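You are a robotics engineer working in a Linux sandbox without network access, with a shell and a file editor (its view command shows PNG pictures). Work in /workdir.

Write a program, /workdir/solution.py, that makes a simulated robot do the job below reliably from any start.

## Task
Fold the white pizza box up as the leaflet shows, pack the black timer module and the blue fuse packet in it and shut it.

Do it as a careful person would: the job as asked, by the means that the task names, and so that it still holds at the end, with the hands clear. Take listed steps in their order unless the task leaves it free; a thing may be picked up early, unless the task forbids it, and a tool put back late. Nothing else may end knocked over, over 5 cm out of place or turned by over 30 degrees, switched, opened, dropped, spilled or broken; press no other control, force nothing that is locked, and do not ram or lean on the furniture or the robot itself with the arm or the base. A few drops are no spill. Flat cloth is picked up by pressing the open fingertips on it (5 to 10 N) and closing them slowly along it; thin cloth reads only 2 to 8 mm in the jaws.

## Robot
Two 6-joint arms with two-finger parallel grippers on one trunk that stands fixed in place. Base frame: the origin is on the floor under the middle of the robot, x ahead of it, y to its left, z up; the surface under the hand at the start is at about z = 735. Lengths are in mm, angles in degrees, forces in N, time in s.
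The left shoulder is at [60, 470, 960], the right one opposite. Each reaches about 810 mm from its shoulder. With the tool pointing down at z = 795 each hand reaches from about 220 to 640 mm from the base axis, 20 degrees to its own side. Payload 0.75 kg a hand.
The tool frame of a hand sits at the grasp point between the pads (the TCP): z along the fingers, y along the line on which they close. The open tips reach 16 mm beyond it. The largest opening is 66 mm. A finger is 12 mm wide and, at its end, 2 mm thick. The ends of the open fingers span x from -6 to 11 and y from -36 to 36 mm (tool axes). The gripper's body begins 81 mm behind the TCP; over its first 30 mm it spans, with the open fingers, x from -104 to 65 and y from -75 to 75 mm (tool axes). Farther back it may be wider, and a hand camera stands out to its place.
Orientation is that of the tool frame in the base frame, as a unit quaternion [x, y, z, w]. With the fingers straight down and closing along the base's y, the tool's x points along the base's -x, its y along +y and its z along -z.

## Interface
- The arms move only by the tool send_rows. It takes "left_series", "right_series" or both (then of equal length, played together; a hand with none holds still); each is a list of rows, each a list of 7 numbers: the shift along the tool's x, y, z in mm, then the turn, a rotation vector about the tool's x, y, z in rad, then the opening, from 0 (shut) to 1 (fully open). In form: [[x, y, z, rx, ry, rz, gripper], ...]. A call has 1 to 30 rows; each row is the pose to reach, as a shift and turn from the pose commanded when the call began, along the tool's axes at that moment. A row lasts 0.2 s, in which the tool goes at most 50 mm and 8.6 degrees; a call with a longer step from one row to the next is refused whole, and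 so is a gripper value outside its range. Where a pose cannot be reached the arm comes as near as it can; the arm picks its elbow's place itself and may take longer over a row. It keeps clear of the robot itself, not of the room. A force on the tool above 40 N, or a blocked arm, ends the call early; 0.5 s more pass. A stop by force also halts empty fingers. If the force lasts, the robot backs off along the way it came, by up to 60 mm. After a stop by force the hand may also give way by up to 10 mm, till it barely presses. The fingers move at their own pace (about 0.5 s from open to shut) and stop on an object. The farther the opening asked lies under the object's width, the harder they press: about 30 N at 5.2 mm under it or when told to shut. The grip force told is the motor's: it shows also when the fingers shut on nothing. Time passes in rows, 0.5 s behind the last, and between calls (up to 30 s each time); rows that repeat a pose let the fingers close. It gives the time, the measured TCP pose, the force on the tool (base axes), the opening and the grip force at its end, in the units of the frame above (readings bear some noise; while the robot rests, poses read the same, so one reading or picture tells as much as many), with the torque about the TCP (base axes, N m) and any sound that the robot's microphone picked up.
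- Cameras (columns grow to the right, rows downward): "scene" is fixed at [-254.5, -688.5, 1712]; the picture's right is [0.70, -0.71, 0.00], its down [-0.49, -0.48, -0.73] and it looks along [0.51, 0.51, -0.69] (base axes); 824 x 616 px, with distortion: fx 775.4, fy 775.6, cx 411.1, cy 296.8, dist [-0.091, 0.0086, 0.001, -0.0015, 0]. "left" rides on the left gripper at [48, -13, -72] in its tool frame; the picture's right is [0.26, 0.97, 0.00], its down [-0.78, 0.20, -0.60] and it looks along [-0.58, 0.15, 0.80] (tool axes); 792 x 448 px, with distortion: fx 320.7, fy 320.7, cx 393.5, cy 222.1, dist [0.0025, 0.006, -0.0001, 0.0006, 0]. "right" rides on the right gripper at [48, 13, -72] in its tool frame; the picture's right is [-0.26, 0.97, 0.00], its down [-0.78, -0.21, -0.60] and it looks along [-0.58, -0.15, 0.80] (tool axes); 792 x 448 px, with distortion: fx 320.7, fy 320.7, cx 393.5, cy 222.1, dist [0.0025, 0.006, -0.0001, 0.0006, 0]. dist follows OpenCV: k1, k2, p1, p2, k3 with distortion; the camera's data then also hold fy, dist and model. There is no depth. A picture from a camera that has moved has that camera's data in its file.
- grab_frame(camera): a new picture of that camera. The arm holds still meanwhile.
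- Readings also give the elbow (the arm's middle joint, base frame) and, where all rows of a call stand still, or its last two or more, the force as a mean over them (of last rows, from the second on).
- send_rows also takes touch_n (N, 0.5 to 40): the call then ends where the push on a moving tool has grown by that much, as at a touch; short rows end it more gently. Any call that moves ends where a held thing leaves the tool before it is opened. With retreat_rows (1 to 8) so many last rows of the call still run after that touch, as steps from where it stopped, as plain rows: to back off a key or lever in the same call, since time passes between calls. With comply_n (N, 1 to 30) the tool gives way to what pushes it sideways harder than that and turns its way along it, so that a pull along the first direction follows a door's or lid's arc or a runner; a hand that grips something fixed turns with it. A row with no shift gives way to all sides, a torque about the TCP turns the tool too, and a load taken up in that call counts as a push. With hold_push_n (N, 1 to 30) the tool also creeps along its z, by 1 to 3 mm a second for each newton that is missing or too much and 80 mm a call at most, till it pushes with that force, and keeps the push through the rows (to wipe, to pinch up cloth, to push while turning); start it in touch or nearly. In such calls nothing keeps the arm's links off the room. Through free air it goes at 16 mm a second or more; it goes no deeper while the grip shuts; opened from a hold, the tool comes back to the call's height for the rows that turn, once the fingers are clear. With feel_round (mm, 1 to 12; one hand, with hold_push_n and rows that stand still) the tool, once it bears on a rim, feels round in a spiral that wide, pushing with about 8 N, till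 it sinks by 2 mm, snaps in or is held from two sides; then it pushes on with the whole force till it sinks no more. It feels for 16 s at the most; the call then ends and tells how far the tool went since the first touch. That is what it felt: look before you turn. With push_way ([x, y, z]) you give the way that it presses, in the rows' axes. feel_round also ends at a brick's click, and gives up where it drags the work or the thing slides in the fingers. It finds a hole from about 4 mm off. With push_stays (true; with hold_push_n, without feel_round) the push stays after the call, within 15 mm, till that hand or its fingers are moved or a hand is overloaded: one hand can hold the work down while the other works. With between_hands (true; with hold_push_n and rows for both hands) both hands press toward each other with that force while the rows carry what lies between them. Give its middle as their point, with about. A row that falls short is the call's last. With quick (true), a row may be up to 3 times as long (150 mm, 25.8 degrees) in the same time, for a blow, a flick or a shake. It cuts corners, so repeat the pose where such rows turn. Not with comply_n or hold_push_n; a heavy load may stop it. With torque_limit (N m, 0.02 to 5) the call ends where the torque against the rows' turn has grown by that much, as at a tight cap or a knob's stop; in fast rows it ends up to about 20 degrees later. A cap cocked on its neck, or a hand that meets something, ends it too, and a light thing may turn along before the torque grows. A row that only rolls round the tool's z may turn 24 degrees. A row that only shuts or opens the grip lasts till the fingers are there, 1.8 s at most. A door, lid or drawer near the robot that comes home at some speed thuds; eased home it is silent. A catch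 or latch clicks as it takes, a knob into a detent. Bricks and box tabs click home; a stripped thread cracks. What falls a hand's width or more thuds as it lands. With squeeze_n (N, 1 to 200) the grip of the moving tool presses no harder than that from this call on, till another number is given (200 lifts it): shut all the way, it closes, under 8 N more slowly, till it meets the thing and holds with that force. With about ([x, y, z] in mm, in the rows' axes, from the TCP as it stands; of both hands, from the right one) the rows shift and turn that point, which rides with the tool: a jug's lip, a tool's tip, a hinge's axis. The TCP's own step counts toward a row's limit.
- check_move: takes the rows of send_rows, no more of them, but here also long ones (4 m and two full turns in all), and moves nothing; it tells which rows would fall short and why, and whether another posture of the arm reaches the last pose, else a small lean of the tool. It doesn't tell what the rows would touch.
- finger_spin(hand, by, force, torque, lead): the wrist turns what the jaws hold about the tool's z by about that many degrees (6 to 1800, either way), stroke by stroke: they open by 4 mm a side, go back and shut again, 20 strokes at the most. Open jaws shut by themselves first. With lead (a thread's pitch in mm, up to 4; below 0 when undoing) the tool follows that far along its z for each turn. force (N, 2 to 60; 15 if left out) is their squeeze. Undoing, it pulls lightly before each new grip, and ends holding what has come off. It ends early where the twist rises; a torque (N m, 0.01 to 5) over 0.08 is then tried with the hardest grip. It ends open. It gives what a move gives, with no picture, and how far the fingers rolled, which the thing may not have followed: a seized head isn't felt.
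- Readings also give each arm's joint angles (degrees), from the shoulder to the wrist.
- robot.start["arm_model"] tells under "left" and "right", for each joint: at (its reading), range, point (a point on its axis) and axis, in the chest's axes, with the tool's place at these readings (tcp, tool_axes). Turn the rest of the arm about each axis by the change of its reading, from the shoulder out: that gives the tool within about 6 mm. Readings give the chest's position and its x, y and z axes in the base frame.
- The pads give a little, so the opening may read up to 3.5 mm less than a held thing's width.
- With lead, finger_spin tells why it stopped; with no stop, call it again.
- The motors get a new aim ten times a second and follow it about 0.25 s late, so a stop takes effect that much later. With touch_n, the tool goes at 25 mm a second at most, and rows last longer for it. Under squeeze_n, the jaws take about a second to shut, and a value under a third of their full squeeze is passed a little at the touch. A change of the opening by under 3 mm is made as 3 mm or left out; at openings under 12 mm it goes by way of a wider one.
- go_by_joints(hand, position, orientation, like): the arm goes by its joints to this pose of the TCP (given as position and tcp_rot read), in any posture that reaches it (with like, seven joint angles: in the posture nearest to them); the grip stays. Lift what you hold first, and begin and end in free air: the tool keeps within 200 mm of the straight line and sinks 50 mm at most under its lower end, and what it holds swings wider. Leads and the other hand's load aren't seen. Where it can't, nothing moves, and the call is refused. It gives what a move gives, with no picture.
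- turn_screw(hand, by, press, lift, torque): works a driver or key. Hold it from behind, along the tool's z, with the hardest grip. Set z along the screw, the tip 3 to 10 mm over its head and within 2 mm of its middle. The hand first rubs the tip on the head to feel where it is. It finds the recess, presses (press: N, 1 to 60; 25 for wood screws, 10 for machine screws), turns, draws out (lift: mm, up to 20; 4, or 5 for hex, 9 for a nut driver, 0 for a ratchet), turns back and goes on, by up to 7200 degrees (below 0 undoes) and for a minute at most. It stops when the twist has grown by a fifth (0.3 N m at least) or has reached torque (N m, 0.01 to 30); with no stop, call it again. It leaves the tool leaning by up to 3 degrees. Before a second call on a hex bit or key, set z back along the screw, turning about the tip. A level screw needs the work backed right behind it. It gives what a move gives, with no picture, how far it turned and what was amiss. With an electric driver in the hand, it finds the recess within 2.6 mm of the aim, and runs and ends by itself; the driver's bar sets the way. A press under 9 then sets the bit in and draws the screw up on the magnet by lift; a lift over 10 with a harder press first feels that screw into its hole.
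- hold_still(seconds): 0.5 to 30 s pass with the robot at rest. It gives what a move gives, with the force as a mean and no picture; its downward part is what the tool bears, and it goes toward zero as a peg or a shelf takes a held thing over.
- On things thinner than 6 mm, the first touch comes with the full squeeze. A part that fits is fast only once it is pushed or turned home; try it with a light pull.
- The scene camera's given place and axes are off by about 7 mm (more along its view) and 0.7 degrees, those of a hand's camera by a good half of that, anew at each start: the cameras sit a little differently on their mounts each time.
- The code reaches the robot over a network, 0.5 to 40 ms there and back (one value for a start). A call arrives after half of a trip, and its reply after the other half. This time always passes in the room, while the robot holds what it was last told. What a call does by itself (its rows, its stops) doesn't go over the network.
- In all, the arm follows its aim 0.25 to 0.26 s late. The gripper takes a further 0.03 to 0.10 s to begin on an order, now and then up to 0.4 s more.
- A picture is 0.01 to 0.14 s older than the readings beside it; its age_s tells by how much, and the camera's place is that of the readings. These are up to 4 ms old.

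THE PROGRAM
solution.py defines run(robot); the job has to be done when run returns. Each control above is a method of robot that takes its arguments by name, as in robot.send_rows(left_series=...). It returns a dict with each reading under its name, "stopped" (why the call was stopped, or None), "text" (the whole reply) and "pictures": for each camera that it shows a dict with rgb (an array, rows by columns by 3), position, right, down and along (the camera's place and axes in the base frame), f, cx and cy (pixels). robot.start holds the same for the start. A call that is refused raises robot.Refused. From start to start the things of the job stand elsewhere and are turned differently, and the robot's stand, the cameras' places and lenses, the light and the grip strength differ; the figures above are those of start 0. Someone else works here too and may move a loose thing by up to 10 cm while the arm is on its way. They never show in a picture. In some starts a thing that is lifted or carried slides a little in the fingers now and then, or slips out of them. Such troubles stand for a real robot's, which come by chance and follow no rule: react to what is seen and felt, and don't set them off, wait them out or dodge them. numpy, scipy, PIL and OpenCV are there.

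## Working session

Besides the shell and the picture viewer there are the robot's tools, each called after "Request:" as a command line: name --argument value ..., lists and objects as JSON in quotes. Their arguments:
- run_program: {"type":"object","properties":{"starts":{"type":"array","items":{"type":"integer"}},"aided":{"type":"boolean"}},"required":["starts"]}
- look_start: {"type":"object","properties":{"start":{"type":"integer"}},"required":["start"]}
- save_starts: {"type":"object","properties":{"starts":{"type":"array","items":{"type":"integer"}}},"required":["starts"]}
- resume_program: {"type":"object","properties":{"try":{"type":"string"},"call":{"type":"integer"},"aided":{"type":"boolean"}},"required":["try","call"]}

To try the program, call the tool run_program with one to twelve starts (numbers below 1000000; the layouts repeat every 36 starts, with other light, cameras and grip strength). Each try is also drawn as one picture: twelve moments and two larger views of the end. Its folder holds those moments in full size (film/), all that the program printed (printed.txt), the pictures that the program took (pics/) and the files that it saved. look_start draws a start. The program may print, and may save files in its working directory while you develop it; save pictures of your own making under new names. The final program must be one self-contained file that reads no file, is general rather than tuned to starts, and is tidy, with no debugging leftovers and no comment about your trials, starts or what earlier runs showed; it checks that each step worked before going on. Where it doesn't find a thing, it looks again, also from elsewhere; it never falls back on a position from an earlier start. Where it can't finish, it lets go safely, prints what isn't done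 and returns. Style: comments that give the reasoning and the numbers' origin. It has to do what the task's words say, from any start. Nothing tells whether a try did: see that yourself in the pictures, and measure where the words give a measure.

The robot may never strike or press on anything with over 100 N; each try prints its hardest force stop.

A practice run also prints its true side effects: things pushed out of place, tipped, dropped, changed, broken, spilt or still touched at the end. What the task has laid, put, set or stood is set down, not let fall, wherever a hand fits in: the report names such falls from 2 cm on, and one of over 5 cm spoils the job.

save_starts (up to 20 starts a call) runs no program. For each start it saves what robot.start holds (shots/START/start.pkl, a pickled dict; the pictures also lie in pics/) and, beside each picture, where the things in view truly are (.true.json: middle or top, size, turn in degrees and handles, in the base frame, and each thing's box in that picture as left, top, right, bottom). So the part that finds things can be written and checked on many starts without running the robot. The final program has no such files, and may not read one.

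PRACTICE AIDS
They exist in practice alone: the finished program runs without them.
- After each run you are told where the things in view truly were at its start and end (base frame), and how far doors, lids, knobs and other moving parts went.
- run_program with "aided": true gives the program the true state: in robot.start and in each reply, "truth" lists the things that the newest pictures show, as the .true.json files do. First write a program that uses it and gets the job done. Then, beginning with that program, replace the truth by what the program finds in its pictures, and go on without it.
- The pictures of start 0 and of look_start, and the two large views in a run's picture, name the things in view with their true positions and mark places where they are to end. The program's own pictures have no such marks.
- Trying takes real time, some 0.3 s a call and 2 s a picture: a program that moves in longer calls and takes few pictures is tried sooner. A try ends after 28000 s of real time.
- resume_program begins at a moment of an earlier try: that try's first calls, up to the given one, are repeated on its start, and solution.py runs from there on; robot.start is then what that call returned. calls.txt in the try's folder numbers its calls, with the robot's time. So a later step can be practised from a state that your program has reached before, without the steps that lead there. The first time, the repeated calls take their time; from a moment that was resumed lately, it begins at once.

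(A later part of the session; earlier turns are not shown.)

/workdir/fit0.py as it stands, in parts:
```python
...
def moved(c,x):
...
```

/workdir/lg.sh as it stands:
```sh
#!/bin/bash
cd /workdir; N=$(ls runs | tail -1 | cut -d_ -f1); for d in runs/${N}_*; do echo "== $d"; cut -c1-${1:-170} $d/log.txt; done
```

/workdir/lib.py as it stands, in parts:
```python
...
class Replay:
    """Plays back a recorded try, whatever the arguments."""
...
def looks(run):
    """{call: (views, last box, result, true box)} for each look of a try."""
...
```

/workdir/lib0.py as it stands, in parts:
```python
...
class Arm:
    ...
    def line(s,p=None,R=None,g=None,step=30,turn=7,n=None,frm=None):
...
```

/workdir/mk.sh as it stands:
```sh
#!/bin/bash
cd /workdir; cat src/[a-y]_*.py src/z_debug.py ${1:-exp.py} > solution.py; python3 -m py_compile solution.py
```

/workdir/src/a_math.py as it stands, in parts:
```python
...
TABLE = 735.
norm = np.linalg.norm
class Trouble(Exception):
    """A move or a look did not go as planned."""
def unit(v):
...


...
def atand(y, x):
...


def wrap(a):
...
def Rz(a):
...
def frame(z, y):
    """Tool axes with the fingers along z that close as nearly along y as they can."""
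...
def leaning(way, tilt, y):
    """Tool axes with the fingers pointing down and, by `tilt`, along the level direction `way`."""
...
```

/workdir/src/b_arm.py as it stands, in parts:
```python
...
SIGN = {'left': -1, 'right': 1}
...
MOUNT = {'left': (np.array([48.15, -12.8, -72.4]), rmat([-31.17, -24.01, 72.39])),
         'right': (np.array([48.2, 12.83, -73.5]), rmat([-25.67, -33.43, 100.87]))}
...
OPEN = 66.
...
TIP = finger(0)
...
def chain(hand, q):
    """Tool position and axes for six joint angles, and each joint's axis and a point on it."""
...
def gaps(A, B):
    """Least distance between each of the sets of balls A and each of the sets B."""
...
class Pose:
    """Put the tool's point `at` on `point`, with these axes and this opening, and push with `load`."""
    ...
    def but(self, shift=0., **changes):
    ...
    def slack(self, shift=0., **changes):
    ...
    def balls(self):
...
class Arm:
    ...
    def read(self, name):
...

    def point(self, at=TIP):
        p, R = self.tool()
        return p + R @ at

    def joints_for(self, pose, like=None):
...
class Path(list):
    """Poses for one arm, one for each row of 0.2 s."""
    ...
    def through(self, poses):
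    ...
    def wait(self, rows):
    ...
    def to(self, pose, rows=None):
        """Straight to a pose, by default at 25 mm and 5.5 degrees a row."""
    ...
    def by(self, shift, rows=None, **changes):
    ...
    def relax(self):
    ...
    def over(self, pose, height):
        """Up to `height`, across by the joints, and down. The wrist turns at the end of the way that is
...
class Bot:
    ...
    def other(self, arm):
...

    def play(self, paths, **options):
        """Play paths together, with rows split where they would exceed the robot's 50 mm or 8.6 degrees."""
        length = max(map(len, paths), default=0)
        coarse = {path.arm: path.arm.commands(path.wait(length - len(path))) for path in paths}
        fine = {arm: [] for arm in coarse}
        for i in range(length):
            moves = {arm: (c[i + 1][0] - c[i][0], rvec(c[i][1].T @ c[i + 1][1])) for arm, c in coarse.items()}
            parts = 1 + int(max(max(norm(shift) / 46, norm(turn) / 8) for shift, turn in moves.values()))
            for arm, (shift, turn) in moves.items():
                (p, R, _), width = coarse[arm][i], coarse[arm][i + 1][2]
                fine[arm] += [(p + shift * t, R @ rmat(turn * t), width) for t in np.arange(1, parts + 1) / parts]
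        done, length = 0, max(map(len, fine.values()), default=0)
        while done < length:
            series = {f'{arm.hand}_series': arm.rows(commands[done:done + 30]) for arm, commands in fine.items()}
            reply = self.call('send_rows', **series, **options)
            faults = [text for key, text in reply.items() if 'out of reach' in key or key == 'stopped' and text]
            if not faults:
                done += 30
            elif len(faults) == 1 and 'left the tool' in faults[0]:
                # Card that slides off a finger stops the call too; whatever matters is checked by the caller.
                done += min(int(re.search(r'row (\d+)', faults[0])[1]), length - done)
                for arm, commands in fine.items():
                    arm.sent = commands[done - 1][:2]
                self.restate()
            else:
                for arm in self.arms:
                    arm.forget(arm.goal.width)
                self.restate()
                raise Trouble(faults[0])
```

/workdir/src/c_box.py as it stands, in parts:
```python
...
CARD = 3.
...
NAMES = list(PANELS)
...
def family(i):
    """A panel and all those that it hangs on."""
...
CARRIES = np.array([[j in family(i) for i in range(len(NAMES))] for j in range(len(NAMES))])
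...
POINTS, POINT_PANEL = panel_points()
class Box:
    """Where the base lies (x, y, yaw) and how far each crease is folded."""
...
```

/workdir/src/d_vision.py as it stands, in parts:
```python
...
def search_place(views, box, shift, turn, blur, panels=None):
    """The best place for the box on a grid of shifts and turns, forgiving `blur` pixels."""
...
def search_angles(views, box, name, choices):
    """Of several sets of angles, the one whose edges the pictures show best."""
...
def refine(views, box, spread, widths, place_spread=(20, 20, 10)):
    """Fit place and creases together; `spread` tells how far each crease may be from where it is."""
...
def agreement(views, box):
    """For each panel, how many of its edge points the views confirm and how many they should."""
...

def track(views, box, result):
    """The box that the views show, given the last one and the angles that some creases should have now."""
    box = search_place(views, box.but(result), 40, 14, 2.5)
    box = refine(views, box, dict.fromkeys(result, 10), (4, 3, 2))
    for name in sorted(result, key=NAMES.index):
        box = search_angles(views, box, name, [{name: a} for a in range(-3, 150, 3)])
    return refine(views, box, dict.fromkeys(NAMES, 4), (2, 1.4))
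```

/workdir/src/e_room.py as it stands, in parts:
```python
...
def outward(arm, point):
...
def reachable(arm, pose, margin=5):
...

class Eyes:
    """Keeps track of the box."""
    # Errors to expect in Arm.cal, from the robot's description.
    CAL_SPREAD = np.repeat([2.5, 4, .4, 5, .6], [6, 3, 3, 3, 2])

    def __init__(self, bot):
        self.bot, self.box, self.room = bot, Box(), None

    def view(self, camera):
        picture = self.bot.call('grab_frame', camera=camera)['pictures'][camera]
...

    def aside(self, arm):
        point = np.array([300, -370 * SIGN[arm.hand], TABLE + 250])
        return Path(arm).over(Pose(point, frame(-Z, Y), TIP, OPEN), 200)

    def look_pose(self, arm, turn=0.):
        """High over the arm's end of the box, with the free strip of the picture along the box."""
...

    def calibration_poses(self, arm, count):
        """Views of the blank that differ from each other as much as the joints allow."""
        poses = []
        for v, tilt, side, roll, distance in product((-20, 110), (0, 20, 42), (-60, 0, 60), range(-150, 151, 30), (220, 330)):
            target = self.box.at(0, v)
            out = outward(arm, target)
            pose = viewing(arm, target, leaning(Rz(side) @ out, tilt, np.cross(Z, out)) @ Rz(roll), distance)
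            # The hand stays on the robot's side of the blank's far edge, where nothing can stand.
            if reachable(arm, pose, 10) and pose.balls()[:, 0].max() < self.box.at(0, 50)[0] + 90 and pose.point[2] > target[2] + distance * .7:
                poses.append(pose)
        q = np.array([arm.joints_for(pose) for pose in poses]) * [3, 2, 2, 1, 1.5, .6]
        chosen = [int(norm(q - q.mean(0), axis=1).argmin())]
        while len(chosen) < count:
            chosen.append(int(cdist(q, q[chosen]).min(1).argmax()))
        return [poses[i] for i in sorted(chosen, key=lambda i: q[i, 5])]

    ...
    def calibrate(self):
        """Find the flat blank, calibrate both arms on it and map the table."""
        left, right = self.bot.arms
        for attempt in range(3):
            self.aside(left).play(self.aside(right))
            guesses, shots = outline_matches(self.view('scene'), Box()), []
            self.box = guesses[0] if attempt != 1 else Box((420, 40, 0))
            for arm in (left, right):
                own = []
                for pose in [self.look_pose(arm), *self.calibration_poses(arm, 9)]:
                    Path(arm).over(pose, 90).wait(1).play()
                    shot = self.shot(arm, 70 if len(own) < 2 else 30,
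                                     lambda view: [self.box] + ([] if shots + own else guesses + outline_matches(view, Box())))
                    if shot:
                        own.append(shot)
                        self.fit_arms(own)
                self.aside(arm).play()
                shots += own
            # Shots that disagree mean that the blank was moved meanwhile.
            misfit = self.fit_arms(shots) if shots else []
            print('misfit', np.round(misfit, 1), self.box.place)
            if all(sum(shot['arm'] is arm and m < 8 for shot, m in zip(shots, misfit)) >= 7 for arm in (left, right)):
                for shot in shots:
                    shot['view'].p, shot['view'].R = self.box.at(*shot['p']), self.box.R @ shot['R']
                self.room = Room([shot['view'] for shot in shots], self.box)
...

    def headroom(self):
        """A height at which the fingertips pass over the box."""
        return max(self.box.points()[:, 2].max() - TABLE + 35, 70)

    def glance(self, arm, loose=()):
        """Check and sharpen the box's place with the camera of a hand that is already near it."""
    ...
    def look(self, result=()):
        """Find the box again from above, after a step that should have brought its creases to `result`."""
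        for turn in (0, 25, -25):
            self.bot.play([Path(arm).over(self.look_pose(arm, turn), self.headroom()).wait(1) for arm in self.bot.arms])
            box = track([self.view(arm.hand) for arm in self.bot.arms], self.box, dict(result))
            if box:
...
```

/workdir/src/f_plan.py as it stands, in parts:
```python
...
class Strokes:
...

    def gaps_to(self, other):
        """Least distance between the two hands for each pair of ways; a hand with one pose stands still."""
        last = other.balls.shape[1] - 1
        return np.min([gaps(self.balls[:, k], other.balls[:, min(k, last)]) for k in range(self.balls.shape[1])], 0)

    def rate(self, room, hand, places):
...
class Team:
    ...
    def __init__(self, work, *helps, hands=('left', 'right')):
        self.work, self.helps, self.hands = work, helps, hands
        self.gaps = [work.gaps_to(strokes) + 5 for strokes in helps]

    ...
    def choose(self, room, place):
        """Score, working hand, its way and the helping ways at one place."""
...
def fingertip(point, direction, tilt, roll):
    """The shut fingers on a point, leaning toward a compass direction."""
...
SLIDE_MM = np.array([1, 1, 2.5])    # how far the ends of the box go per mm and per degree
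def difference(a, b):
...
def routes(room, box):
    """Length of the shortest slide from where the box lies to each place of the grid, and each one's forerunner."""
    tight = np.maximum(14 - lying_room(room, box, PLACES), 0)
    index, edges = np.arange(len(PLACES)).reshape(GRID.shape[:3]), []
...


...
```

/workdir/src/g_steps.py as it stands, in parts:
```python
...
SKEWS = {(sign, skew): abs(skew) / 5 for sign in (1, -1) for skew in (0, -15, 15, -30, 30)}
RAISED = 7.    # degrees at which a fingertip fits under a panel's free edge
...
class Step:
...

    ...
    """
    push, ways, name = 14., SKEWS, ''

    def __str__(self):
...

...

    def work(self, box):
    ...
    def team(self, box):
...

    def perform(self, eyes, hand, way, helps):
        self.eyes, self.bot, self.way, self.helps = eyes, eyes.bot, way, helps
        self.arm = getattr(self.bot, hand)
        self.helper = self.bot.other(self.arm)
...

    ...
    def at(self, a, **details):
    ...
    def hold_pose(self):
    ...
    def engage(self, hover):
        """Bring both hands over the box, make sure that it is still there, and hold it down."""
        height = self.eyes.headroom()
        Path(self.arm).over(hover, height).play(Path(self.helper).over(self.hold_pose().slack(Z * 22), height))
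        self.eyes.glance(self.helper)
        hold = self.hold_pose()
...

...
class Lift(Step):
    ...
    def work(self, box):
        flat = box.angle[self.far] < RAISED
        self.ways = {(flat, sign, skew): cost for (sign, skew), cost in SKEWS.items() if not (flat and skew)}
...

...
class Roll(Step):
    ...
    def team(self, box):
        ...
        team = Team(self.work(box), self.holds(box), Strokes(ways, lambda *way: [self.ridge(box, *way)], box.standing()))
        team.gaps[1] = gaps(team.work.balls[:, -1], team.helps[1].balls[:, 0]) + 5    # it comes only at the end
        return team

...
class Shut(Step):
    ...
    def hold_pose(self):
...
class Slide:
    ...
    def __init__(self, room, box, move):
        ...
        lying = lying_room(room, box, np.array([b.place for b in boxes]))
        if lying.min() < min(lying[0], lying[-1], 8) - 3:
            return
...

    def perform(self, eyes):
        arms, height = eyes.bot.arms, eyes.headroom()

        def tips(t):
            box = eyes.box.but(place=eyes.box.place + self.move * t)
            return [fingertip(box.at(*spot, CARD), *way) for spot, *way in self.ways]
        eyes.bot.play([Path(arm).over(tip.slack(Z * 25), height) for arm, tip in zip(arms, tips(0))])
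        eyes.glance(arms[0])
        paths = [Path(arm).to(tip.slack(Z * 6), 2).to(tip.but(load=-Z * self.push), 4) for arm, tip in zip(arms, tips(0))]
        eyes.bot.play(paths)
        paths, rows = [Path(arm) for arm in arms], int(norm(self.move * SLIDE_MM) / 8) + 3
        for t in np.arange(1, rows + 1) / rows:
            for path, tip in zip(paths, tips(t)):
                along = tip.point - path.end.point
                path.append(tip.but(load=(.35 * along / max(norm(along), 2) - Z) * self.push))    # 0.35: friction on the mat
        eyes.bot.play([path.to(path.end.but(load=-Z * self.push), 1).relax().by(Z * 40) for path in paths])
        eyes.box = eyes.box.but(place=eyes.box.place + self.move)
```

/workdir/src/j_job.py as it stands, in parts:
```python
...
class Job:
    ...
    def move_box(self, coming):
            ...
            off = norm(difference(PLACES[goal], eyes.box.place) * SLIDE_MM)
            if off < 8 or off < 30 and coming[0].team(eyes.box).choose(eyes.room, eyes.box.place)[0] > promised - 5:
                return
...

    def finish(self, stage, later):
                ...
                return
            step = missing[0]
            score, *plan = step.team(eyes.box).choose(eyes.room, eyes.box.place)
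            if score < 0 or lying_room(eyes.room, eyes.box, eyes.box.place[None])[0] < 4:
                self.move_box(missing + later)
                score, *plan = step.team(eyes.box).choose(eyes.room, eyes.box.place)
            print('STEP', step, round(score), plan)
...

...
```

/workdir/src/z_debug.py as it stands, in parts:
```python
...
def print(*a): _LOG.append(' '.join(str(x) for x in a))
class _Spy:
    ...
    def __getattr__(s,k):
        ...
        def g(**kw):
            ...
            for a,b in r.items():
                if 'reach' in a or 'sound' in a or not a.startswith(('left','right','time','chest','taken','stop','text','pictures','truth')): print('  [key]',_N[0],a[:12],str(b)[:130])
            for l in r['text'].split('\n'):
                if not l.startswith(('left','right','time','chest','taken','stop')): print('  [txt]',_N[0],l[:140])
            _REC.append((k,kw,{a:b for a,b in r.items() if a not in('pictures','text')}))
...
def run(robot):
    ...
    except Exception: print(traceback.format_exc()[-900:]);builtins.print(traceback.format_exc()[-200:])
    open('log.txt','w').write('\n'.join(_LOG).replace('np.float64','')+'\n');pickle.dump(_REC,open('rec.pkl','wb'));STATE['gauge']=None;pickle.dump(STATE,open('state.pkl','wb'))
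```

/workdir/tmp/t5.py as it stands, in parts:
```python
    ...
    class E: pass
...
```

```bash
cd /workdir; python3 - <<'EOF'
s=open('src/b_arm.py').read()
s=s.replace('''    def point(self, at=TIP):''','''    def balls(self, poses):
        """For each pose, balls that cover the hand and the front half of the forearm."""
        out = []
        for pose in poses:
            elbow, wrist = chain(self.hand, self.joints_for(pose))[3][2:4]
            out.append(np.vstack([pose.balls(), [[*(wrist + (elbow - wrist) * t), 36] for t in (.15, .3, .45)]]))
        return np.array(out)

    def point(self, at=TIP):''')
s=s.replace('''    def play(self, paths, **options):
        """Play paths together, with rows split where they would exceed the robot's 50 mm or 8.6 degrees."""
        length = max(map(len, paths), default=0)
''','''    def spacing(self, paths):
        """Distance between the arms for each pose of the left one and each of the right one."""
        own = {path.arm: path for path in paths}
        return gaps(*(arm.balls([arm.goal, *own.get(arm, ())]) for arm in self.arms))

    def travel(self, goals, height):
        """Take arms to their goals. The robot's own check lets the hands touch, so where they would pass
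        within 20 mm one of them waits, or both go round by their own sides."""
        options = []
        for wide in (0, 60, 130):
            paths = [Path(arm) for arm in self.arms]
            for arm, path in zip(self.arms, paths):
                if arm in goals and wide:
                    side, lift = -SIGN[arm.hand] * wide * Y, max(0, TABLE + height - path.end.point[2])
                    path.by(Z * lift).by(side).over(goals[arm].slack(side + Z * max(0, TABLE + height - goals[arm].point[2])), height)
                if arm in goals:
                    path.over(goals[arm], height)
            spacing, rows = self.spacing(paths), np.arange(sum(map(len, paths)) + 1)
            for waits in ((0, 0), (7, 0), (0, 7), (len(paths[1]), 0), (0, len(paths[0]))):
                least = spacing[tuple(np.clip(rows - wait, 0, len(path)) for wait, path in zip(waits, paths))].min()
                options.append((least, [Path(path.arm).wait(wait).through(path).wait(1) for wait, path in zip(waits, paths) if path]))
                if least > min(20, spacing[0, 0] - 1, spacing[-1, -1] - 1):
                    return self.play(options[-1][1])
        self.play(max(options, key=lambda option: option[0])[1])

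    def play(self, paths, **options):
        """Play paths together, with rows split where they would exceed the robot's 50 mm or 8.6 degrees."""
        length, spacing = max(map(len, paths), default=0), self.spacing(paths)
        if spacing[tuple(np.minimum(np.arange(length + 1), n - 1) for n in spacing.shape)].min() < min(4, spacing[0, 0] - 1):
            raise Trouble('the arms would touch')
''')
open('src/b_arm.py','w').write(s)

s=open('src/f_plan.py').read()
s=s.replace('''        """Least distance between the two hands for each pair of ways; a hand with one pose stands still."""
        last = other.balls.shape[1] - 1
        return np.min([gaps(self.balls[:, k], other.balls[:, min(k, last)]) for k in range(self.balls.shape[1])], 0)
''','''        """Room between the two hands for each pair of ways. The other's poses match the last of these;
        less than 8 mm is heavily marked down."""
        mine, last = self.balls.shape[1], other.balls.shape[1] - 1
        least = np.min([gaps(self.balls[:, k], other.balls[:, min(k, last)]) for k in range(mine)[stages]], 0)
        return np.minimum(least + 2, 5 * (least - 8))
''').replace("def gaps_to(self, other):","def gaps_to(self, other, stages=slice(None)):").replace(" The other's poses match the last of these;\n        less than"," A hand with one pose stands still.\n        Less than")
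s=s.replace("work.gaps_to(strokes) + 5 for","work.gaps_to(strokes) for")
s=s.replace("np.maximum(14 - lying_room","np.maximum(18 - lying_room")
open('src/f_plan.py','w').write(s)

s=open('src/g_steps.py').read()
s=s.replace("team.gaps[1] = gaps(team.work.balls[:, -1], team.helps[1].balls[:, 0]) + 5 ","team.gaps[1] = team.work.gaps_to(team.helps[1], slice(-1, None)) ")
s=s.replace('''        height = self.eyes.headroom()
        Path(self.arm).over(hover, height).play(Path(self.helper).over(self.hold_pose().slack(Z * 22), height))
''','''        self.bot.travel({self.arm: hover, self.helper: self.hold_pose().slack(Z * 22)}, self.eyes.headroom())
''')
s=s.replace("flat = box.angle[self.far] < RAISED","flat = bool(box.angle[self.far] < RAISED)")
s=s.replace("min(lying[0], lying[-1], 8) - 3","min(lying[0], lying[-1], 18) - 3")
old=s[s.index("    def perform(self, eyes):\n        arms, height"):]
s=s.replace(old,'''    def perform(self, eyes):
        bot = eyes.bot

        def tips(t):
            box = eyes.box.but(place=eyes.box.place + self.move * t)
            return [fingertip(box.at(*spot, CARD), *way) for spot, *way in self.ways]
        bot.travel({arm: tip.slack(Z * 25) for arm, tip in zip(bot.arms, tips(0))}, eyes.headroom())
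        eyes.glance(bot.left)
        bot.play([Path(arm).to(tip.slack(Z * 6), 2).to(tip.but(load=-Z * self.push), 4) for arm, tip in zip(bot.arms, tips(0))])
        start = np.array([arm.point(arm.goal.at) for arm in bot.arms])
        print('    pressed', start - [tip.point for tip in tips(0)], bot.reply['left_ft_force'], bot.reply['right_ft_force'])
        paths, rows = [Path(arm) for arm in bot.arms], int(norm(self.move * SLIDE_MM) / 8) + 3
        for t in np.arange(1, rows + 1) / rows:
            for path, tip in zip(paths, tips(t)):
                along = tip.point - path.end.point
                path.append(tip.but(load=(.5 * along / max(norm(along), 2) - Z) * self.push))    # friction on the mat
        bot.play(paths)
        end = np.array([arm.point(arm.goal.at) for arm in bot.arms])
        print('    dragged', (end - [tip.point for tip in tips(1)]).ravel(), bot.reply['left_ft_force'], bot.reply['right_ft_force'])
        bot.play([Path(arm).to(arm.goal.but(point=np.append(point[:2], TABLE + CARD), load=-Z * self.push), 1).relax().by(Z * 40)
                  for arm, point in zip(bot.arms, end)])
        # The box has gone as the fingertips have, unless they slipped.
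        turn = wrap(np.subtract(*(atand(*(line[0] - line[1])[1::-1]) for line in (end, start))))
        origin = end.mean(0) + Rz(turn) @ (eyes.box.at(0, 0) - start.mean(0))
        eyes.box = eyes.box.but(place=(*origin[:2], wrap(eyes.box.place[2] + turn)))
        print('    felt', eyes.box.place)
''')
open('src/g_steps.py','w').write(s)

s=open('src/e_room.py').read()
old=s[s.index("    def aside(self, arm):"):s.index("    def calibration_poses")]
s=s.replace(old,'''    def aside(self, *arms):
        self.bot.travel({arm: Pose(np.array([300, -370 * SIGN[arm.hand], TABLE + 250]), frame(-Z, Y), TIP, OPEN) for arm in arms}, 200)

    def lookouts(self, box, changed=(), rank=0):
        """The two lookouts, one for each hand, that show a box best, above all the creases that have changed."""
        points, weight = box.points()[::3], 1 + 3 * CARRIES[[NAMES.index(name) for name in changed]].any(0)[POINT_PANEL[::3]]
        shown = []
        for arm in self.bot.arms:
            place, axes = MOUNT[arm.hand]
            rays = points - np.array([pose.p + pose.R @ place for pose in self.posts[arm]])[:, None]
            x, y, depth = np.moveaxis(rays @ np.array([pose.R @ axes for pose in self.posts[arm]]), -1, 0)
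            # The open fingers leave a strip along the top of the picture and a band down its middle.
            free = (np.abs(x) < 1.1 * depth) & (np.abs(y) < .64 * depth) & ((y < -.27 * depth) | (np.abs(x) < .28 * depth))
            shown.append(free * np.minimum(-unit(rays)[..., 2], .85) ** 2 / np.maximum(depth, 300))
        firsts = np.argsort(-shown[0] @ weight)[rank * 25:][:25]
        worth = np.array([np.sqrt(shown[0][i] + shown[1]) @ weight for i in firsts])
        i, j = np.unravel_index(np.argsort(-worth, axis=None)[rank * 200], worth.shape)
        return {arm: self.posts[arm][k] for arm, k in zip(self.bot.arms, (firsts[i], j))}

''')
s=s.replace('''        self.bot, self.box, self.room = bot, Box(), None
''','''        self.bot, self.box, self.room = bot, Box(), None
        self.posts = {arm: list(posts(arm)) for arm in bot.arms}
''')
s=s.replace('''class Eyes:''','''def posts(arm):
    """Poses high over the arm's own half of the table from which to look at the box."""
    s = -SIGN[arm.hand]
    for x, y, h, tilt, roll in product((240, 300, 360, 420), (130, 200, 280), (210, 270, 330), (0, 15, 30), range(-80, 81, 20)):
        point = np.array([x, s * y, TABLE + h])
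        out = outward(arm, point)
        pose = Pose(point, leaning(out, tilt, np.cross(Z, out)) @ Rz(roll), TIP, OPEN)
        if reachable(arm, pose) and (pose.balls() @ [0, s, 0, -1]).min() > 35:
            yield pose


class Eyes:''')
s=s.replace("self.aside(left).play(self.aside(right))","self.aside(left, right)").replace("self.aside(arm).play()","self.aside(arm)").replace("[self.look_pose(arm), *self.calibration_poses(arm, 9)]","[self.lookouts(self.box)[arm], *self.calibration_poses(arm, 9)]")
s=s.replace("Path(arm).over(pose, 90).wait(1).play()","self.bot.travel({arm: pose}, 90)")
s=s.replace('''        for turn in (0, 25, -25):
            self.bot.play([Path(arm).over(self.look_pose(arm, turn), self.headroom()).wait(1) for arm in self.bot.arms])
''','''        for rank in range(3):
            self.bot.travel(self.lookouts(self.box.but(result), dict(result), rank), self.headroom(result))
''').replace("def headroom(self):","def headroom(self, result=()):").replace("return max(self.box.points()[:, 2].max() - TABLE + 35, 70)","return max(*(box.points()[:, 2].max() - TABLE + 35 for box in (self.box, self.box.but(result))), 70)")
open('src/e_room.py','w').write(s)

s=open('src/d_vision.py').read()
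s=s[:s.index('def track(views')]+'''def fit_creases(views, box, names):
    """Look for these creases over their whole range, and for any other whose panel is not where it was."""
    for _ in range(2):
        for name in sorted(names, key=NAMES.index):
            box = search_angles(views, box, name, [{name: a} for a in np.arange(-4, 140, 2 if name in ('back', 'lid') else 4)])
        box = refine(views, box, {**dict.fromkeys(NAMES, 2.5), **dict.fromkeys(names, 6)}, (2.5, 1.6))
        confirmed, expected = agreement(views, box)
        names = {NAMES[j] for i in np.flatnonzero((expected >= 6) & (confirmed < .5 * expected)) for j in family(i)[:-1]}
        if not names:
            break
    return box


def track(views, box, result):
    """The box that the views show, given the last one and the angles that some creases should have now.

    The search spreads out from the last place, since the box may have slipped or been moved.
    """
    shifts = np.array(list(product(range(-110, 111, 55), range(-110, 111, 55), (0, -22, 22))))
    shifts, found = shifts[np.argsort(norm(shifts * [1, 1, 2], axis=1))], []

    def share(candidate):
        confirmed, expected = (n.sum() for n in agreement(views, candidate))
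        return confirmed / max(expected, 50)
    for group in (shifts[:1], shifts[1:19], shifts[19:]):
        guesses = [refine(views, search_place(views, box.but(angles, box.place + shift), 36, 13, 2.5), dict.fromkeys(result, 8), (4, 3, 2))
                   for shift in group for angles in ([result, {}] if result else [{}])]
        for guess in sorted(guesses, key=share, reverse=True)[:2]:
            found.append(fit_creases(views, guess, result))
        if max(map(share, found)) > .75:
            break
    best = max(found, key=share)
    return best.but(place=(*best.place[:2], wrap(best.place[2]))) if share(best) > .6 else None
'''
open('src/d_vision.py','w').write(s)
EOF
cat > tmp/t8.py <<'EOF'
import sys;sys.path.insert(0,'/workdir')
from lib import *
L=looks(sys.argv[1])
for n,(views,box,result,true) in L.items():
    if sys.argv[2:] and str(n) not in sys.argv[2:]: continue
    t=time.time();b=track(views,box,result)
    if b is None: print(n,'LOST');continue
    c,e=agreement(views,b);print(n,difference(b.place,true.place),' '.join(f'{k}{b.angle[k]-true.angle[k]:+.0f}({true.angle[k]:.0f})' for k in NAMES if abs(b.angle[k]-true.angle[k])>2.5),f'{c.sum():.0f}/{e.sum()} {time.time()-t:.1f}s')
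EOF
python3 tmp/t8.py 043 50 57 64 81 96 109; python3 tmp/t5.py 33 17 2>&1 | sed 's/np.float64//g' | cut -c1-100 | grep -v '^slide' | awk '{printf "%s | ", substr($0,1,34)}'
cat > tmp/t9.py <<'EOF'
import sys;sys.path.insert(0,'/workdir')
from lib import *
r=Replay('043');bot=Bot(r);t=time.time();E=Eyes(bot);print([len(p) for p in E.posts.values()],time.time()-t)
for place in ((400,40,0),(370,-20,-62),(480,-60,50),(440,0,-90),(430,120,180)):
    t=time.time();P=E.lookouts(Box(place));print(place,[(p.point,a.joints_for(p).round()) for a,p in P.items()],round(time.time()-t,2))
EOF
echo; python3 tmp/t9.py
```

```text
50 [ 0. -0.  0.]  237/238 0.1s
57 [ 0.1  0.2 -0.2]  255/255 2.4s
64 [ 0.6  0.2 -0.1]  227/228 0.1s
81 [ 0.3  0.1 -0. ] side-+3(13) 215/216 0.4s
96 [-0.1  0.3  0. ] flap+4(0) side--6(19) back ear++3(0) wing+-8(9) 198/212 0.4s
109 [ 0.5 -0.3 -0.1] side--49(81) back ear++3(0) 213/217 0.4s
== 33 [402.   38.2  -3.9] | goal [360. -20. -80.] 20 | STEP lift side- 20 ['right', (True | STEP lift side+ 16 ['left', (False | STEP fold side- 11 ['left', (1, 0) | STEP fold side+ 4 ['right', (-1, 0 | STEP ear front ear+ 10 ['right', ( | STEP ear front ear- 8 ['left', (1, | STEP ear back ear- 13 ['left', (-1 | STEP ear back ear+ 7 ['right', (1, | STEP tip front 9 ['left', (-1, -1, | goal [400. -20. -60.] 3 | STEP roll front 3 ['right', (20, 1 | goal [460. -40.  50.] 18 | STEP tip flap 18 ['right', (-1, -1 | STEP fold flap 6 ['left', (1, 30), | STEP lift wing- 13 ['left', (True, | STEP lift wing+ 12 ['right', (Fals | STEP fold wing+ 10 ['left', (1, 0) | STEP fold wing- 4 ['right', (-1, 0 | goal [420. -20.  20.] 11 | STEP raise back 11 ['left', (1, 0) | STEP shut lid 11 ['left', (1, 0),  | 27.37394118309021 | == 17 [476.3  26.7  -2.2] | goal [440. -20. -80.] 10 | STEP lift side-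 10 ['right', (True | STEP lift side+ 16 ['left', (False | STEP fold side- 6 ['left', (1, 0), | STEP fold side+ 5 ['right', (-1, 0 | STEP ear front ear+ 1 ['right', (- | goal [440. -40. -30.] 9 | STEP ear front ear- 9 ['right', (- | STEP ear back ear- 14 ['left', (-1 | goal [ 460.  -20. -100.] 4 | STEP ear back ear+ 4 ['right', (1, | STEP tip front 9 ['right', (1, -1, | goal [ 460.  -20. -100.] -1 | STEP roll front -1 ['left', (-20,  | goal [560. 100. 130.] 15 | STEP tip flap 15 ['left', (1, 1, 0 | STEP fold flap 5 ['right', (1, 0), | STEP lift wing- 10 ['left', (True, | STEP lift wing+ 6 ['right', (False | STEP fold wing+ 1 ['left', (1, 0), | STEP fold wing- 4 ['right', (-1, - | goal [440.  20. 160.] 9 | STEP raise back 9 ['right', (-1, 0 | STEP shut lid 9 ['right', (-1, 0), | 27.181796312332153 | 
[919, 919] 0.40297865867614746
(400, 40, 0) [(array([ 420.,  280., 1065.]), array([ 28.,  10.,  73.,  -0.,  97., -80.])), (array([ 360., -130., 1005.]), array([ 49.,   8.,  89.,  -0.,  68., -60.]))] 0.07
(370, -20, -62) [(array([ 360.,  130., 1005.]), array([49., 20., 71., -0., 90., -0.])), (array([ 240., -130., 1065.]), array([62.,  6., 79.,  0., 95., 20.]))] 0.06
(480, -60, 50) [(array([ 420.,  130., 1065.]), array([ 44.,  17.,  65.,  -0.,  83., -80.])), (array([ 420., -200., 1005.]), array([ 37.,  18.,  73.,   0.,  89., -80.]))] 0.06
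(440, 0, -90) [(array([ 360.,  130., 1005.]), array([49., 20., 71., -0., 90., -0.])), (array([ 360., -130., 1005.]), array([49., 20., 71.,  0., 90.,  0.]))] 0.07
(430, 120, 180) [(array([ 360.,  200., 1005.]), array([ 42.,   9.,  86.,  -0.,  85., -40.])), (array([ 420., -130., 1065.]), array([ 44.,  17.,  65.,  -0.,  83., -80.]))] 0.06
```

```bash
cd /workdir; python3 - <<'EOF'
s=open('src/g_steps.py').read()
s=s.replace("    push, ways, name = 14., SKEWS, ''\n","    push, ways, name, tried = 14., SKEWS, '', ()\n")
s=s.replace('''    def perform(self, eyes, hand, way, helps):
        self.eyes, self.bot, self.way, self.helps = eyes, eyes.bot, way, helps
''','''    def plan(self, eyes):
        """Score, hand, way and helping ways where the box lies now. Ways that were tried before count for less."""
        team = self.team(eyes.box)
        for strokes in (team.work, *team.helps):
            strokes.cost += [2 * self.tried.count(way) for way in strokes.ways]
        return team.choose(eyes.room, eyes.box.place)

    def perform(self, eyes, hand, way, helps):
        self.eyes, self.bot, self.way, self.helps = eyes, eyes.bot, way, helps
        self.tried += (way, *helps)
''')
open('src/g_steps.py','w').write(s)
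s=open('src/j_job.py').read()
s=s.replace("step.team(eyes.box).choose(eyes.room, eyes.box.place)","step.plan(eyes)").replace("coming[0].team(eyes.box).choose(eyes.room, eyes.box.place)","coming[0].plan(eyes)")
s=s.replace("""            step = missing[0]
""","""            step = missing[0]
            if step.tries == 4:
                break
            step.tries += 1
""")
open('src/j_job.py','w').write(s)
s=open('src/g_steps.py').read()
s=s.replace("push, ways, name, tried = 14., SKEWS, '', ()","push, ways, name, tried, tries = 14., SKEWS, '', (), 0")
open('src/g_steps.py','w').write(s)
s=open('src/z_debug.py').read()
s=s.replace("if 'reach' in a or 'sound' in a or not a.startswith(('left','right','time','chest','taken','stop','text','pictures','truth')):","if 'reach' in a or 'sound' in a or not a.startswith(('left','right','time','chest','taken','stop','text','pictures','truth','hardest','the ')):").replace("if not l.startswith(('left','right','time','chest','taken','stop')):","if not l.startswith(('left','right','time','chest','taken','stop','hardest','heard')):")
open('src/z_debug.py','w').write(s)
EOF
./mk.sh
```

```text
(no output)
```

Request:
run_program --starts '[33]' --aided true

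```text
start 33: the program ran to its end; ended at 1319 s after 557 calls; force stops 2, the hardest at 55 N; side effects: none; picture: runs/044_start33/film.png
truly, at the start (base frame, mm): white pizza box middle [401.0, 39.0, 736.0], turned -3.0 degrees; black timer module middle [427.0, -329.0, 752.0], turned -172.0 degrees; white pizza box inside top [401.0, 41.0, 738.0], turned -3.0 degrees; blue fuse packet middle [416.0, -250.0, 752.0], turned -172.0 degrees; white pizza box left side middle [288.0, 46.0, 736.0], turned to 0.0 degrees (shut 90.0, open 0.0); white pizza box left back ear middle [293.0, 128.0, 736.0], turned to 0.0 degrees (shut 90.0, open 0.0); white pizza box back wall middle [405.0, 122.0, 736.0], turned to -0.0 degrees (shut 90.0, open 0.0); white pizza box front wall middle [396.0, -44.0, 736.0], turned to -0.0 degrees (shut 90.0, open 0.0); white pizza box left front ear middle [283.0, -39.0, 736.0], turned to -0.0 degrees (shut 90.0, open 0.0); white pizza box wall top middle [394.0, -69.0, 736.0], turned to -0.0 degrees (shut 90.0, open 0.0); white pizza box inner wall middle [393.0, -93.0, 736.0], turned to 0.0 degrees (shut 90.0, open 0.0); white pizza box left lid wing middle [308.0, 209.0, 736.0], turned to 0.0 degrees (shut 90.0, open 0.0); white pizza box lid middle [410.0, 200.0, 736.0], turned to -0.0 degrees (shut 90.0, open 0.0); white pizza box right side middle [514.0, 32.0, 736.0], turned to 0.0 degrees (shut 90.0, open 0.0); small goods board middle [421.0, -284.0, 739.0], turned -172.0 degrees; white pizza box right back ear middle [518.0, 115.0, 736.0], turned to 0.0 degrees (shut 90.0, open 0.0)
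truly, at the end (base frame, mm): white pizza box middle [445.0, 3.0, 736.0], turned 22.0 degrees; black timer module middle [427.0, -329.0, 752.0], turned -172.0 degrees; white pizza box inside top [445.0, 5.0, 738.0], turned 22.0 degrees; blue fuse packet middle [416.0, -250.0, 752.0], turned -172.0 degrees; white pizza box left lid wing middle [305.0, 117.0, 768.0], turned to 94.8 degrees (shut 90.0, open 0.0); white pizza box lid flap middle [361.0, 208.0, 780.0], turned to 55.4 degrees (shut 90.0, open 0.0); white pizza box lid middle [384.0, 151.0, 752.0], turned to 8.7 degrees (shut 90.0, open 0.0); white pizza box left back ear middle [358.0, 36.0, 759.0], turned to 77.9 degrees (shut 90.0, open 0.0); white pizza box right lid wing middle [463.0, 182.0, 767.0], turned to 98.8 degrees (shut 90.0, open 0.0); white pizza box back wall middle [413.0, 80.0, 738.0], turned to 3.8 degrees (shut 90.0, open 0.0); white pizza box wall top middle [468.0, -51.0, 780.0], turned to 80.4 degrees (shut 90.0, open 0.0); white pizza box left side middle [360.0, -32.0, 758.0], turned to 88.5 degrees (shut 90.0, open 0.0); white pizza box right back ear middle [485.0, 85.0, 758.0], turned to 85.0 degrees (shut 90.0, open 0.0); white pizza box left front ear middle [408.0, -75.0, 759.0], turned to 89.9 degrees (shut 90.0, open 0.0); white pizza box inner wall middle [466.0, -47.0, 760.0], turned to 98.5 degrees (shut 90.0, open 0.0); white pizza box front wall middle [469.0, -54.0, 758.0], turned to 89.4 degrees (shut 90.0, open 0.0)
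truly, parts that move: white pizza box left side turns from 90 (shut) to 0 (open) degrees: 0 at the start, 0 to 137.1 on the way, 88.5 at the end; white pizza box left back ear turns from 90 (shut) to 0 (open) degrees: 0 at the start, -6.7 to 145.5 on the way, 77.9 at the end; white pizza box back wall turns from 90 (shut) to 0 (open) degrees: -0 at the start, -5.4 to 13.7 on the way, 3.8 at the end; white pizza box front wall turns from 90 (shut) to 0 (open) degrees: -0 at the start, -0.1 to 92.3 on the way, 89.4 at the end; white pizza box left front ear turns from 90 (shut) to 0 (open) degrees: -0 at the start, -6.8 to 146.7 on the way, 89.9 at the end; white pizza box wall top turns from 90 (shut) to 0 (open) degrees: -0 at the start, -0.1 to 80.6 on the way, 80.4 at the end; white pizza box inner wall turns from 90 (shut) to 0 (open) degrees: 0 at the start, 0 to 121 on the way, 98.5 at the end; white pizza box left lid wing turns from 90 (shut) to 0 (open) degrees: 0 at the start, 0 to 160.7 on the way, 94.8 at the end
        ~~~~~~~~^^^^^^^^^^^^^^^^^^^^^^^^^^^^^^^^
  File "solution.py", line 1745, in finish
    raise Trouble(f'this step did not work: {step}')
<run_path>.Trouble: this step did not work: raise back
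```

```bash
cd /workdir; ./lg.sh 200 | head -150
```

```text
== runs/044_start33
misfit [2.4 1.2 1.2 1.1 1.6 1.3 1.7 2.4 2.2 0.6 1.9 1.4 1.4 0.9 1.1 1.4 1.1 2.  1.9 1.3] [401.8  38.1  -3.9]
  look 49  |[401.9  38.2  -3.9] off [-0.4 -0.7 -0. ]  455/455 0.2s 
goal [360. -20. -80.] 20
slide [-41.5 -57.5 -76.1] 6 (((-60, 83), -80, 32, 0), ((65, -90), 80, 20, 0))
    glance 53 left 56/56 [1.3 0.1 0.1] off [ 1.  -0.5  0. ] 
    pressed [[-1.   0.8  1. ]
 [-0.  -1.3  0.9]] [-2.0, 2.6, 17.4] [-2.7, -1.8, 15.4]
    dragged [ 1.7  1.1  1.4 -1.3 -3.7  0.1] [-3.7, 8.4, 13.2] [5.5, -2.9, 9.3]
    felt [361.8 -21.6 -79.6]
  look 57  |[382.3 -30.9 -61.8] off [ 0.4 -0.6  0. ]  396/403 0.2s 
slide [-22.7  11.5 -18.2] 17 (((-113, 0), -10, 20, 0), ((65, -90), 10, 10, 0))
    glance 61 left 63/63 [0.5 0.7 0. ] off [ 1.   0.1 -0. ] 
    pressed [[-1.1  2.4  0.3]
 [-1.1 -3.1  0.6]] [-3.3, 2.6, 18.2] [-1.1, -3.2, 17.8]
    dragged [ 0.8  3.2  0.5  3.1 -2.3  0.1] [-1.8, -4.9, 7.2] [3.4, -6.2, 14.1]
    felt [363.9 -17.9 -78.9]
  look 65  |[371.9 -17.8 -73.8] off [ 0.5 -1.1  0.1]  366/372 0.2s 
STEP lift side- 17 ['right', (True, -1, 0), [((-110.5, 0), 330, 27, -90)]]
    glance 69 left 92/92 [1.  1.2 0. ] off [1.4 0.2 0.1] 
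    glance 71 right 74/74 [-1.8 -0.7 -0.1] off [-0.4 -0.4 -0. ] 
  look 82 si-=15 |[374.7 -19.1 -73.9] off [ 0.  -0.7  0.1]  405/405 0.5s 
STEP lift side+ 17 ['left', (False, 1, 15), [((110.5, 0), 120, 15, 0)]]
    glance 86 right 58/58 [ 0.6  0.3 -0.1] off [ 0.8 -0.3 -0. ] 
    glance 88 left 94/94 [0.6 0.5 0.2] off [1.3 0.1 0.2] 
  look 95 si-=20 si+=14 |[377.4 -15.8 -73.5] off [ 0.2 -0.9  0.1]  393/395 0.5s 
STEP fold side- 7 ['left', (1, 15), [((40, 0), 90, 40, -90)]]
    glance 99 right 19/19 [ 0.5  0.9 -0. ] off [0.7 0.  0. ] 
    glance 101 left 71/71 [ 0.6 -0.4  0.1] off [ 1.2 -0.4  0.1] 
  look 110 si-=81 si+=14 |[378.1 -15.8 -73.7] off [-0.  -0.3  0.1]  376/376 0.6s 
STEP fold side+ 4 ['right', (-1, 0), [((-40, 0), 330, 40, 0)]]
    glance 114 left 22/23 [0.1 0.7 0.1] off [0.1 0.4 0.1] 
    glance 116 right 76/76 [ 0.5 -0.9 -0.1] off [ 0.6 -0.4  0. ] 
  look 124 si-=81 si+=82 |[378.2 -15.9 -73.7] off [ 0.7 -0.3  0.1]  355/357 0.6s 
-- stage 0 done, robot 281 s, real 301 s
STEP ear front ear+ 8 ['right', (1, 15, 135), [((-50, 130), 30, 27, 0)]]
    glance 128 left 33/34 [ 1.5  0.8 -0.1] off [ 2.1  0.5 -0.1] 
    glance 130 right 87/88 [-2.  -1.5  0.1] off [ 0.  -0.8 -0. ] 
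  look 137 si-=81 si+=82 fe+=86 |[378.6 -16.9 -74.4] off [ 0.2 -1.  -0. ]  364/370 0.7s 
STEP ear front ear- 3 ['left', (1, 0, 0), [((50, 130), 120, 27, 0)]]
    glance 141 right 42/42 [1.  1.7 0.1] off [1.3 0.7 0.1] 
    glance 143 left 58/58 [-0.8 -0.7  0. ] off [0.3 0.  0.1] 
  look 152 si-=82 fe-=87 si+=82 fe+=86 |[379.8 -15.8 -74.4] off [ 0.4 -0.3  0.2]  369/379 0.6s 
-- stage 1 done, robot 355 s, real 394 s
STEP ear back ear- 14 ['left', (-1, 0, 0), [((50, -100), 180, 15, 90)]]
    glance 156 right 41/44 [-0.3  0.4  0.1] off [0.1 0.1 0.2] 
    glance 158 left 52/52 [ 1.7  0.4 -0. ] off [1.8 0.5 0.2] 
  look 164 si-=82 fe-=87 be-=85 si+=82 fe+=86 |[380.4 -14.9 -74.3] off [-0.1 -0.3  0.1]  391/400 0.7s 
STEP ear back ear+ 3 ['right', (1, 15, 90), [((-50, -100), 0, 15, -90)]]
    glance 168 left 42/43 [0.5 0.5 0.1] off [0.3 0.1 0.2] 
    glance 170 right 45/45 [ 1.3  0.1 -0.2] off [1.6 0.2 0. ] 
  look 179 si-=82 fe-=87 be-=85 si+=81 fe+=86 be+=86 |[381.3 -15.5 -74.2] off [ 0.8 -0.2  0.1]  404/418 0.7s 
-- stage 2 done, robot 428 s, real 490 s
STEP tip front 12 ['left', (-1, -1, 0), [((0, -88), 120, 15, 90)]]
    glance 184 right 42/44 [-0.7 -0.4 -0. ] off [ 0.2 -0.6  0.1] 
    glance 186 left 65/66 [1.3 1.5 0.1] off [1.5 1.  0.2] 
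  look 194 fr=18 si-=82 fe-=86 be-=85 si+=81 fe+=85 be+=86 |[379.7 -14.7 -74.7] off [ 0.4 -1.1  0. ]  373/389 0.5s 
goal [400. -20. -60.] 3
slide [19.9 -4.2 14.7] 10 (((-45, 0), -80, 20, 0), ((65, -90), 10, 32, 0))
    glance 198 left 37/45 [1.2 0.7 0.2] off [ 1.6 -0.5  0.2] 
    pressed [[-0.2  1.4  0.6]
 [ 0.   0.3  0.8]] [-1.6, 3.1, 17.0] [-1.0, 1.6, 15.2]
    dragged [ 8.1  4.  -0.1 -4.6  5.2  0.7] [-2.7, 6.5, 10.6] [-10.3, -1.5, 14.5]
    felt [405.9 -18.9 -65.2]
  look 203 fr=8 si-=82 fe-=86 be-=85 si+=81 fe+=85 be+=86 |[403.8 -19.1 -66.3] off [ 0.1 -0.6  0. ]  421/432 0.2s 
slide [-3.8 -0.3  6.3] 10 (((-45, 0), -80, 20, 0), ((65, -90), 10, 32, 0))
    glance 208 left 42/50 [0.9 0.8 0.1] off [0.9 0.2 0.1] 
    pressed [[-1.2  1.8  0.4]
 [-0.6 -0.6  0.3]] [-2.8, 4.6, 16.8] [-2.2, -0.9, 15.3]
    dragged [-0.6  1.2  0.6 -2.2 -1.8  0.5] [6.2, -0.1, 6.6] [-3.1, 3.8, 5.0]
    felt [401.  -20.5 -60.8]
  look 213 fr=7 si-=82 fe-=86 be-=85 si+=81 fe+=85 be+=86 |[400.7 -21.2 -61.4] off [ 0.4 -0.5  0.1] fr+3 ba+4 398/428 0.2s 
STEP roll front 1 ['right', (20, 1, 30), [((-20, 28), 0, 27, -90), (-72, 25, -1, 10)]]
  [key] 217 right hand o row 16 (row 16: the arm would meet the robot's body; short by 17.0 mm and 1.0 degrees)
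Trying again: row 16 (row 16: the arm would meet the robot's body; short by 17.0 mm and 1.0 degrees)
  look 221 fr=7 si-=82 fe-=86 be-=85 si+=81 fe+=85 be+=86 |[400.7 -21.2 -61.4] off [ 0.3 -0.6  0. ] to-3 360/369 0.8s 
STEP tip front 15 ['left', (-1, 1, 0), [((0, -88), 90, 15, 90)]]
    glance 225 right 18/20 [0.6 0.3 0.4] off [ 0.9 -0.3  0.4] to-3
    glance 227 left 18/79 [0. 0. 0.] off [1.9 0.6 0.2] fr+5 to-3
  look 238 fr=20 si-=81 fe-=86 be-=85 si+=81 fe+=85 be+=85 |[400.2 -20.8 -61.2] off [ 0.  -0.8 -0.1] to-3 358/370 0.5s 
STEP roll front 0 ['right', (20, 1, 30), [((0, 28), 0, 27, 0), (-72, 25, 1, 10)]]
  [key] 241 right hand o row 27 (row 27: the arm would meet the robot's body; short by 14.0 mm and 1.0 degrees)
Trying again: row 27 (row 27: the arm would meet the robot's body; short by 14.0 mm and 1.0 degrees)
  look 245 fr=20 si-=81 fe-=86 be-=85 si+=81 fe+=85 be+=85 |[400.2 -20.8 -61.2] off [-0.  -0.6 -0.1] to-3 ba+3 350/368 1.0s 
goal [380. -20. -50.] 4
slide [-20.2   1.4  11.3] 9 (((-60, 83), -80, 32, 0), ((65, -90), 45, 10, 0))
    glance 249 left 58/67 [0.9 1.2 0.4] off [0.9 0.6 0.3] to-4 li-3
    pressed [[ 0.   2.   0.9]
 [ 0.8 -0.9  0.3]] [-2.0, 2.4, 17.1] [1.0, 0.8, 15.6]
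    dragged [-1.2  1.2  0.9 -2.2 -1.1  0.4] [7.2, -2.9, 6.5] [0.2, 2.1, 5.9]
    felt [379.  -19.4 -50.2]
  look 253 fr=8 si-=81 fe-=86 be-=85 si+=81 fe+=85 be+=85 |[382.4 -19.6 -52. ] off [ 0.6 -0.2  0.1] to-5 355/369 0.2s 
STEP roll front 0 ['right', (20, 1, 30), [((0, 28), 0, 27, 90), (-72, 25, -1, -10)]]
    glance 258 left 18/19 [ 0.7 -0.1 -0.1] off [ 1.2 -0.4 -0.1] to-5
    glance 260 right 16/16 [-0.2 -0.5  0.1] off [ 1.1 -0.8 -0. ] to-5
  [stopped] 261 stopped in row 2 (right hand): the force on the tool passed its limit at 48 N (the readings are from after the stop); the commanded pose is 
Trying again: stopped in row 2 (right hand): the force on the tool passed its limit at 48 N (the readings are from after the stop); the commanded pose is now the measured one
  look 266 fr=8 si-=81 fe-=86 be-=85 si+=81 fe+=85 be+=85 |[377.8 -14.4 -52.1] off [ 0.6 -0.5  0.1] to-4 356/375 1.1s 
STEP tip front 16 ['left', (-1, -1, -15), [((0, -88), 60, 27, 0)]]
    glance 270 right 24/26 [-0.4  0.4  0.4] off [ 0.2 -0.2  0.4] in+3
    glance 272 left 6/55 [0. 0. 0.] off [0.9 0.6 0.4] fr+4 in+3
  look 280 fr=19 si-=81 fe-=86 be-=77 si+=81 fe+=85 be+=85 |[377.7 -13.2 -52.2] off [ 0.  -0.2  0.2]  338/362 0.5s 
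goal [380. -20. -50.] 4
slide [ 2.2 -6.6  2. ] 14 (((-55, 185), -45, 20, 0), ((0, -15), 45, 20, 0))
    glance 284 left 40/40 [ 1.9  0.6 -0.1] off [1.9 0.3 0. ] 
    pressed [[-1.3  1.7  0.7]
 [-1.4 -2.2  0.6]] [-3.2, 2.3, 16.6] [-2.4, -3.0, 18.6]
    dragged [ 0.6  2.9  0.3 -3.2 -0.7  1. ] [3.4, 0.9, 8.6] [-0.7, 5.9, 7.6]
    felt [380.8 -17.3 -51. ]
  look 288 fr=19 si-=81 fe-=86 be-=77 si+=81 fe+=85 be+=85 |[379.  -16.2 -51.5] off [ 0.3 -0.2  0.2]  391/406 0.2s 
STEP roll front -2 ['right', (20, 1, 30), [((0, 28), 0, 27, -90), (-72, 25, 1, 0)]]
    glance 293 left 23/25 [-0.2 -0.1  0.3] off [ 0.1 -0.3  0.4] 
    glance 295 right 20/26 [ 0.2  0.2 -0.3] off [ 0.3 -0.1  0.2] 
  [key] 306 heard click, click
  look 311 fr=89 to=81 in=98 si-=89 fe-=90 be-=77 si+=89 fe+=90 be+=85 |[382.8 -14.3 -51.8] off [ 0.7 -0.8  0.1] to+20 in-10 fe--4 fe+-6 372/418 1.2s BAD
-- stage 3 done, robot 727 s, real 817 s
goal [480. -40.  60.] 15
slide [ 97.2 -25.7 111.8] 10 (((-55, 185), -80, 20, 0), ((-45, 0), 45, 20, 0))
    glance 315 left 38/52 [1.6 0.2 0.1] off [1.7 0.2 0.1] 
    pressed [[-1.   1.9  0.7]
 [-1.5 -0.9  0.2]] [-2.1, 1.3, 17.3] [-0.8, -1.9, 16.6]
  [stopped] 317 stopped in row 30 (left hand): the force on the tool passed its limit at 55 N (the readings are from after the stop); the commanded pose is 
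Trying again: stopped in row 30 (left hand): the force on the tool passed its limit at 55 N (the readings are from after the stop); the commanded pose is now the measured one
  look 321 fr=89 to=81 in=98 si-=89 fe-=90 be-=77 si+=89 fe+=90 be+=85 |[451.6 -57.1  -5.8] off [ 0.1 -0.7 -0. ]  351/385 5.1s 
slide [28.4 17.8 65.8] 13 (((0, 165), -45, 20, 0), ((-45, 0), 45, 20, 0))
    glance 325 left 28/45 [1.2 0.9 0.2] off [1.3 0.2 0.2] fr+3
    pressed [[-1.2  2.4  0.6]
 [-1.1 -1.6  0. ]] [-2.9, 2.4, 17.5] [-0.3, -2.3, 16.7]
    dragged [ 9.2  5.8  0.3  3.6 -2.5  0.4] [2.3, 8.5, 11.8] [-5.2, -2.7, 11.8]
    felt [487.  -41.9  56.5]
  look 329 fr=89 to=81 in=98 si-=89 fe-=90 be-=77 si+=89 fe+=90 be+=85 |[480.6 -62.7  22.5] off [ 0.3 -0.5  0.1] to-4 349/367 3.8s 
slide [-0.9 23.2 37.4] 13 (((0, 165), -10, 32, 0), ((-45, 0), 45, 20, 0))
    glance 334 left 30/31 [1.3 0.7 0.1] off [1.6 0.3 0.3] to-4
    pressed [[-0.6  2.8  0.6]
 [-0.5 -2.   0.9]] [-3.0, 1.9, 17.5] [-2.3, -2.5, 18.3]
    dragged [11.1  7.5  0.6 -0.4  1.4  0.8] [3.7, 9.8, 14.1] [-7.9, -5.2, 13.8]
    felt [485.6 -40.7  56.1]
  look 339 fr=89 to=81 in=98 si-=89 fe-=90 be-=77 si+=89 fe+=90 be+=85 |[491.8 -51.3  35.3] off [-0.3  0.   0.1] to-4 352/372 0.2s 
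slide [-11.4  11.2  24.7] 13 (((0, 165), -10, 32, 0), ((-45, 0), 45, 20, 0))
    glance 344 left 31/31 [1.  0.6 0. ] off [0.7 0.6 0.1] to-4
    pressed [[-1.5  2.   0.7]
 [-0.9 -1.   1. ]] [-3.2, 2.9, 18.6] [-1.8, -2.1, 15.4]
    dragged [12.4 10.   0.7 -2.2 -0.5  0.6] [3.9, 9.9, 13.3] [-6.2, -6.0, 14.8]
    felt [484.7 -43.2  54.2]
  look 349 fr=89 to=81 in=98 si-=89 fe-=90 be-=77 si+=89 fe+=90 be+=85 |[491.  -49.5  40.4] off [0.4 0.  0.1] to-6 350/372 0.2s 
slide [-11.3   9.4  19.5] 13 (((0, 165), -10, 32, 0), ((-45, 0), 45, 20, 0))
    glance 354 left 35/36 [1.4 1.7 0.2] off [1.7 1.7 0.3] to-6
    pressed [[-0.9  2.5  0.2]
 [-1.7 -1.5 -0. ]] [-5.6, 4.0, 18.4] [-2.8, -3.3, 16.7]
    dragged [12.1  9.   0.8 -0.8 -0.9  1.3] [3.9, 9.1, 13.3] [-7.4, -7.7, 15.4]
```

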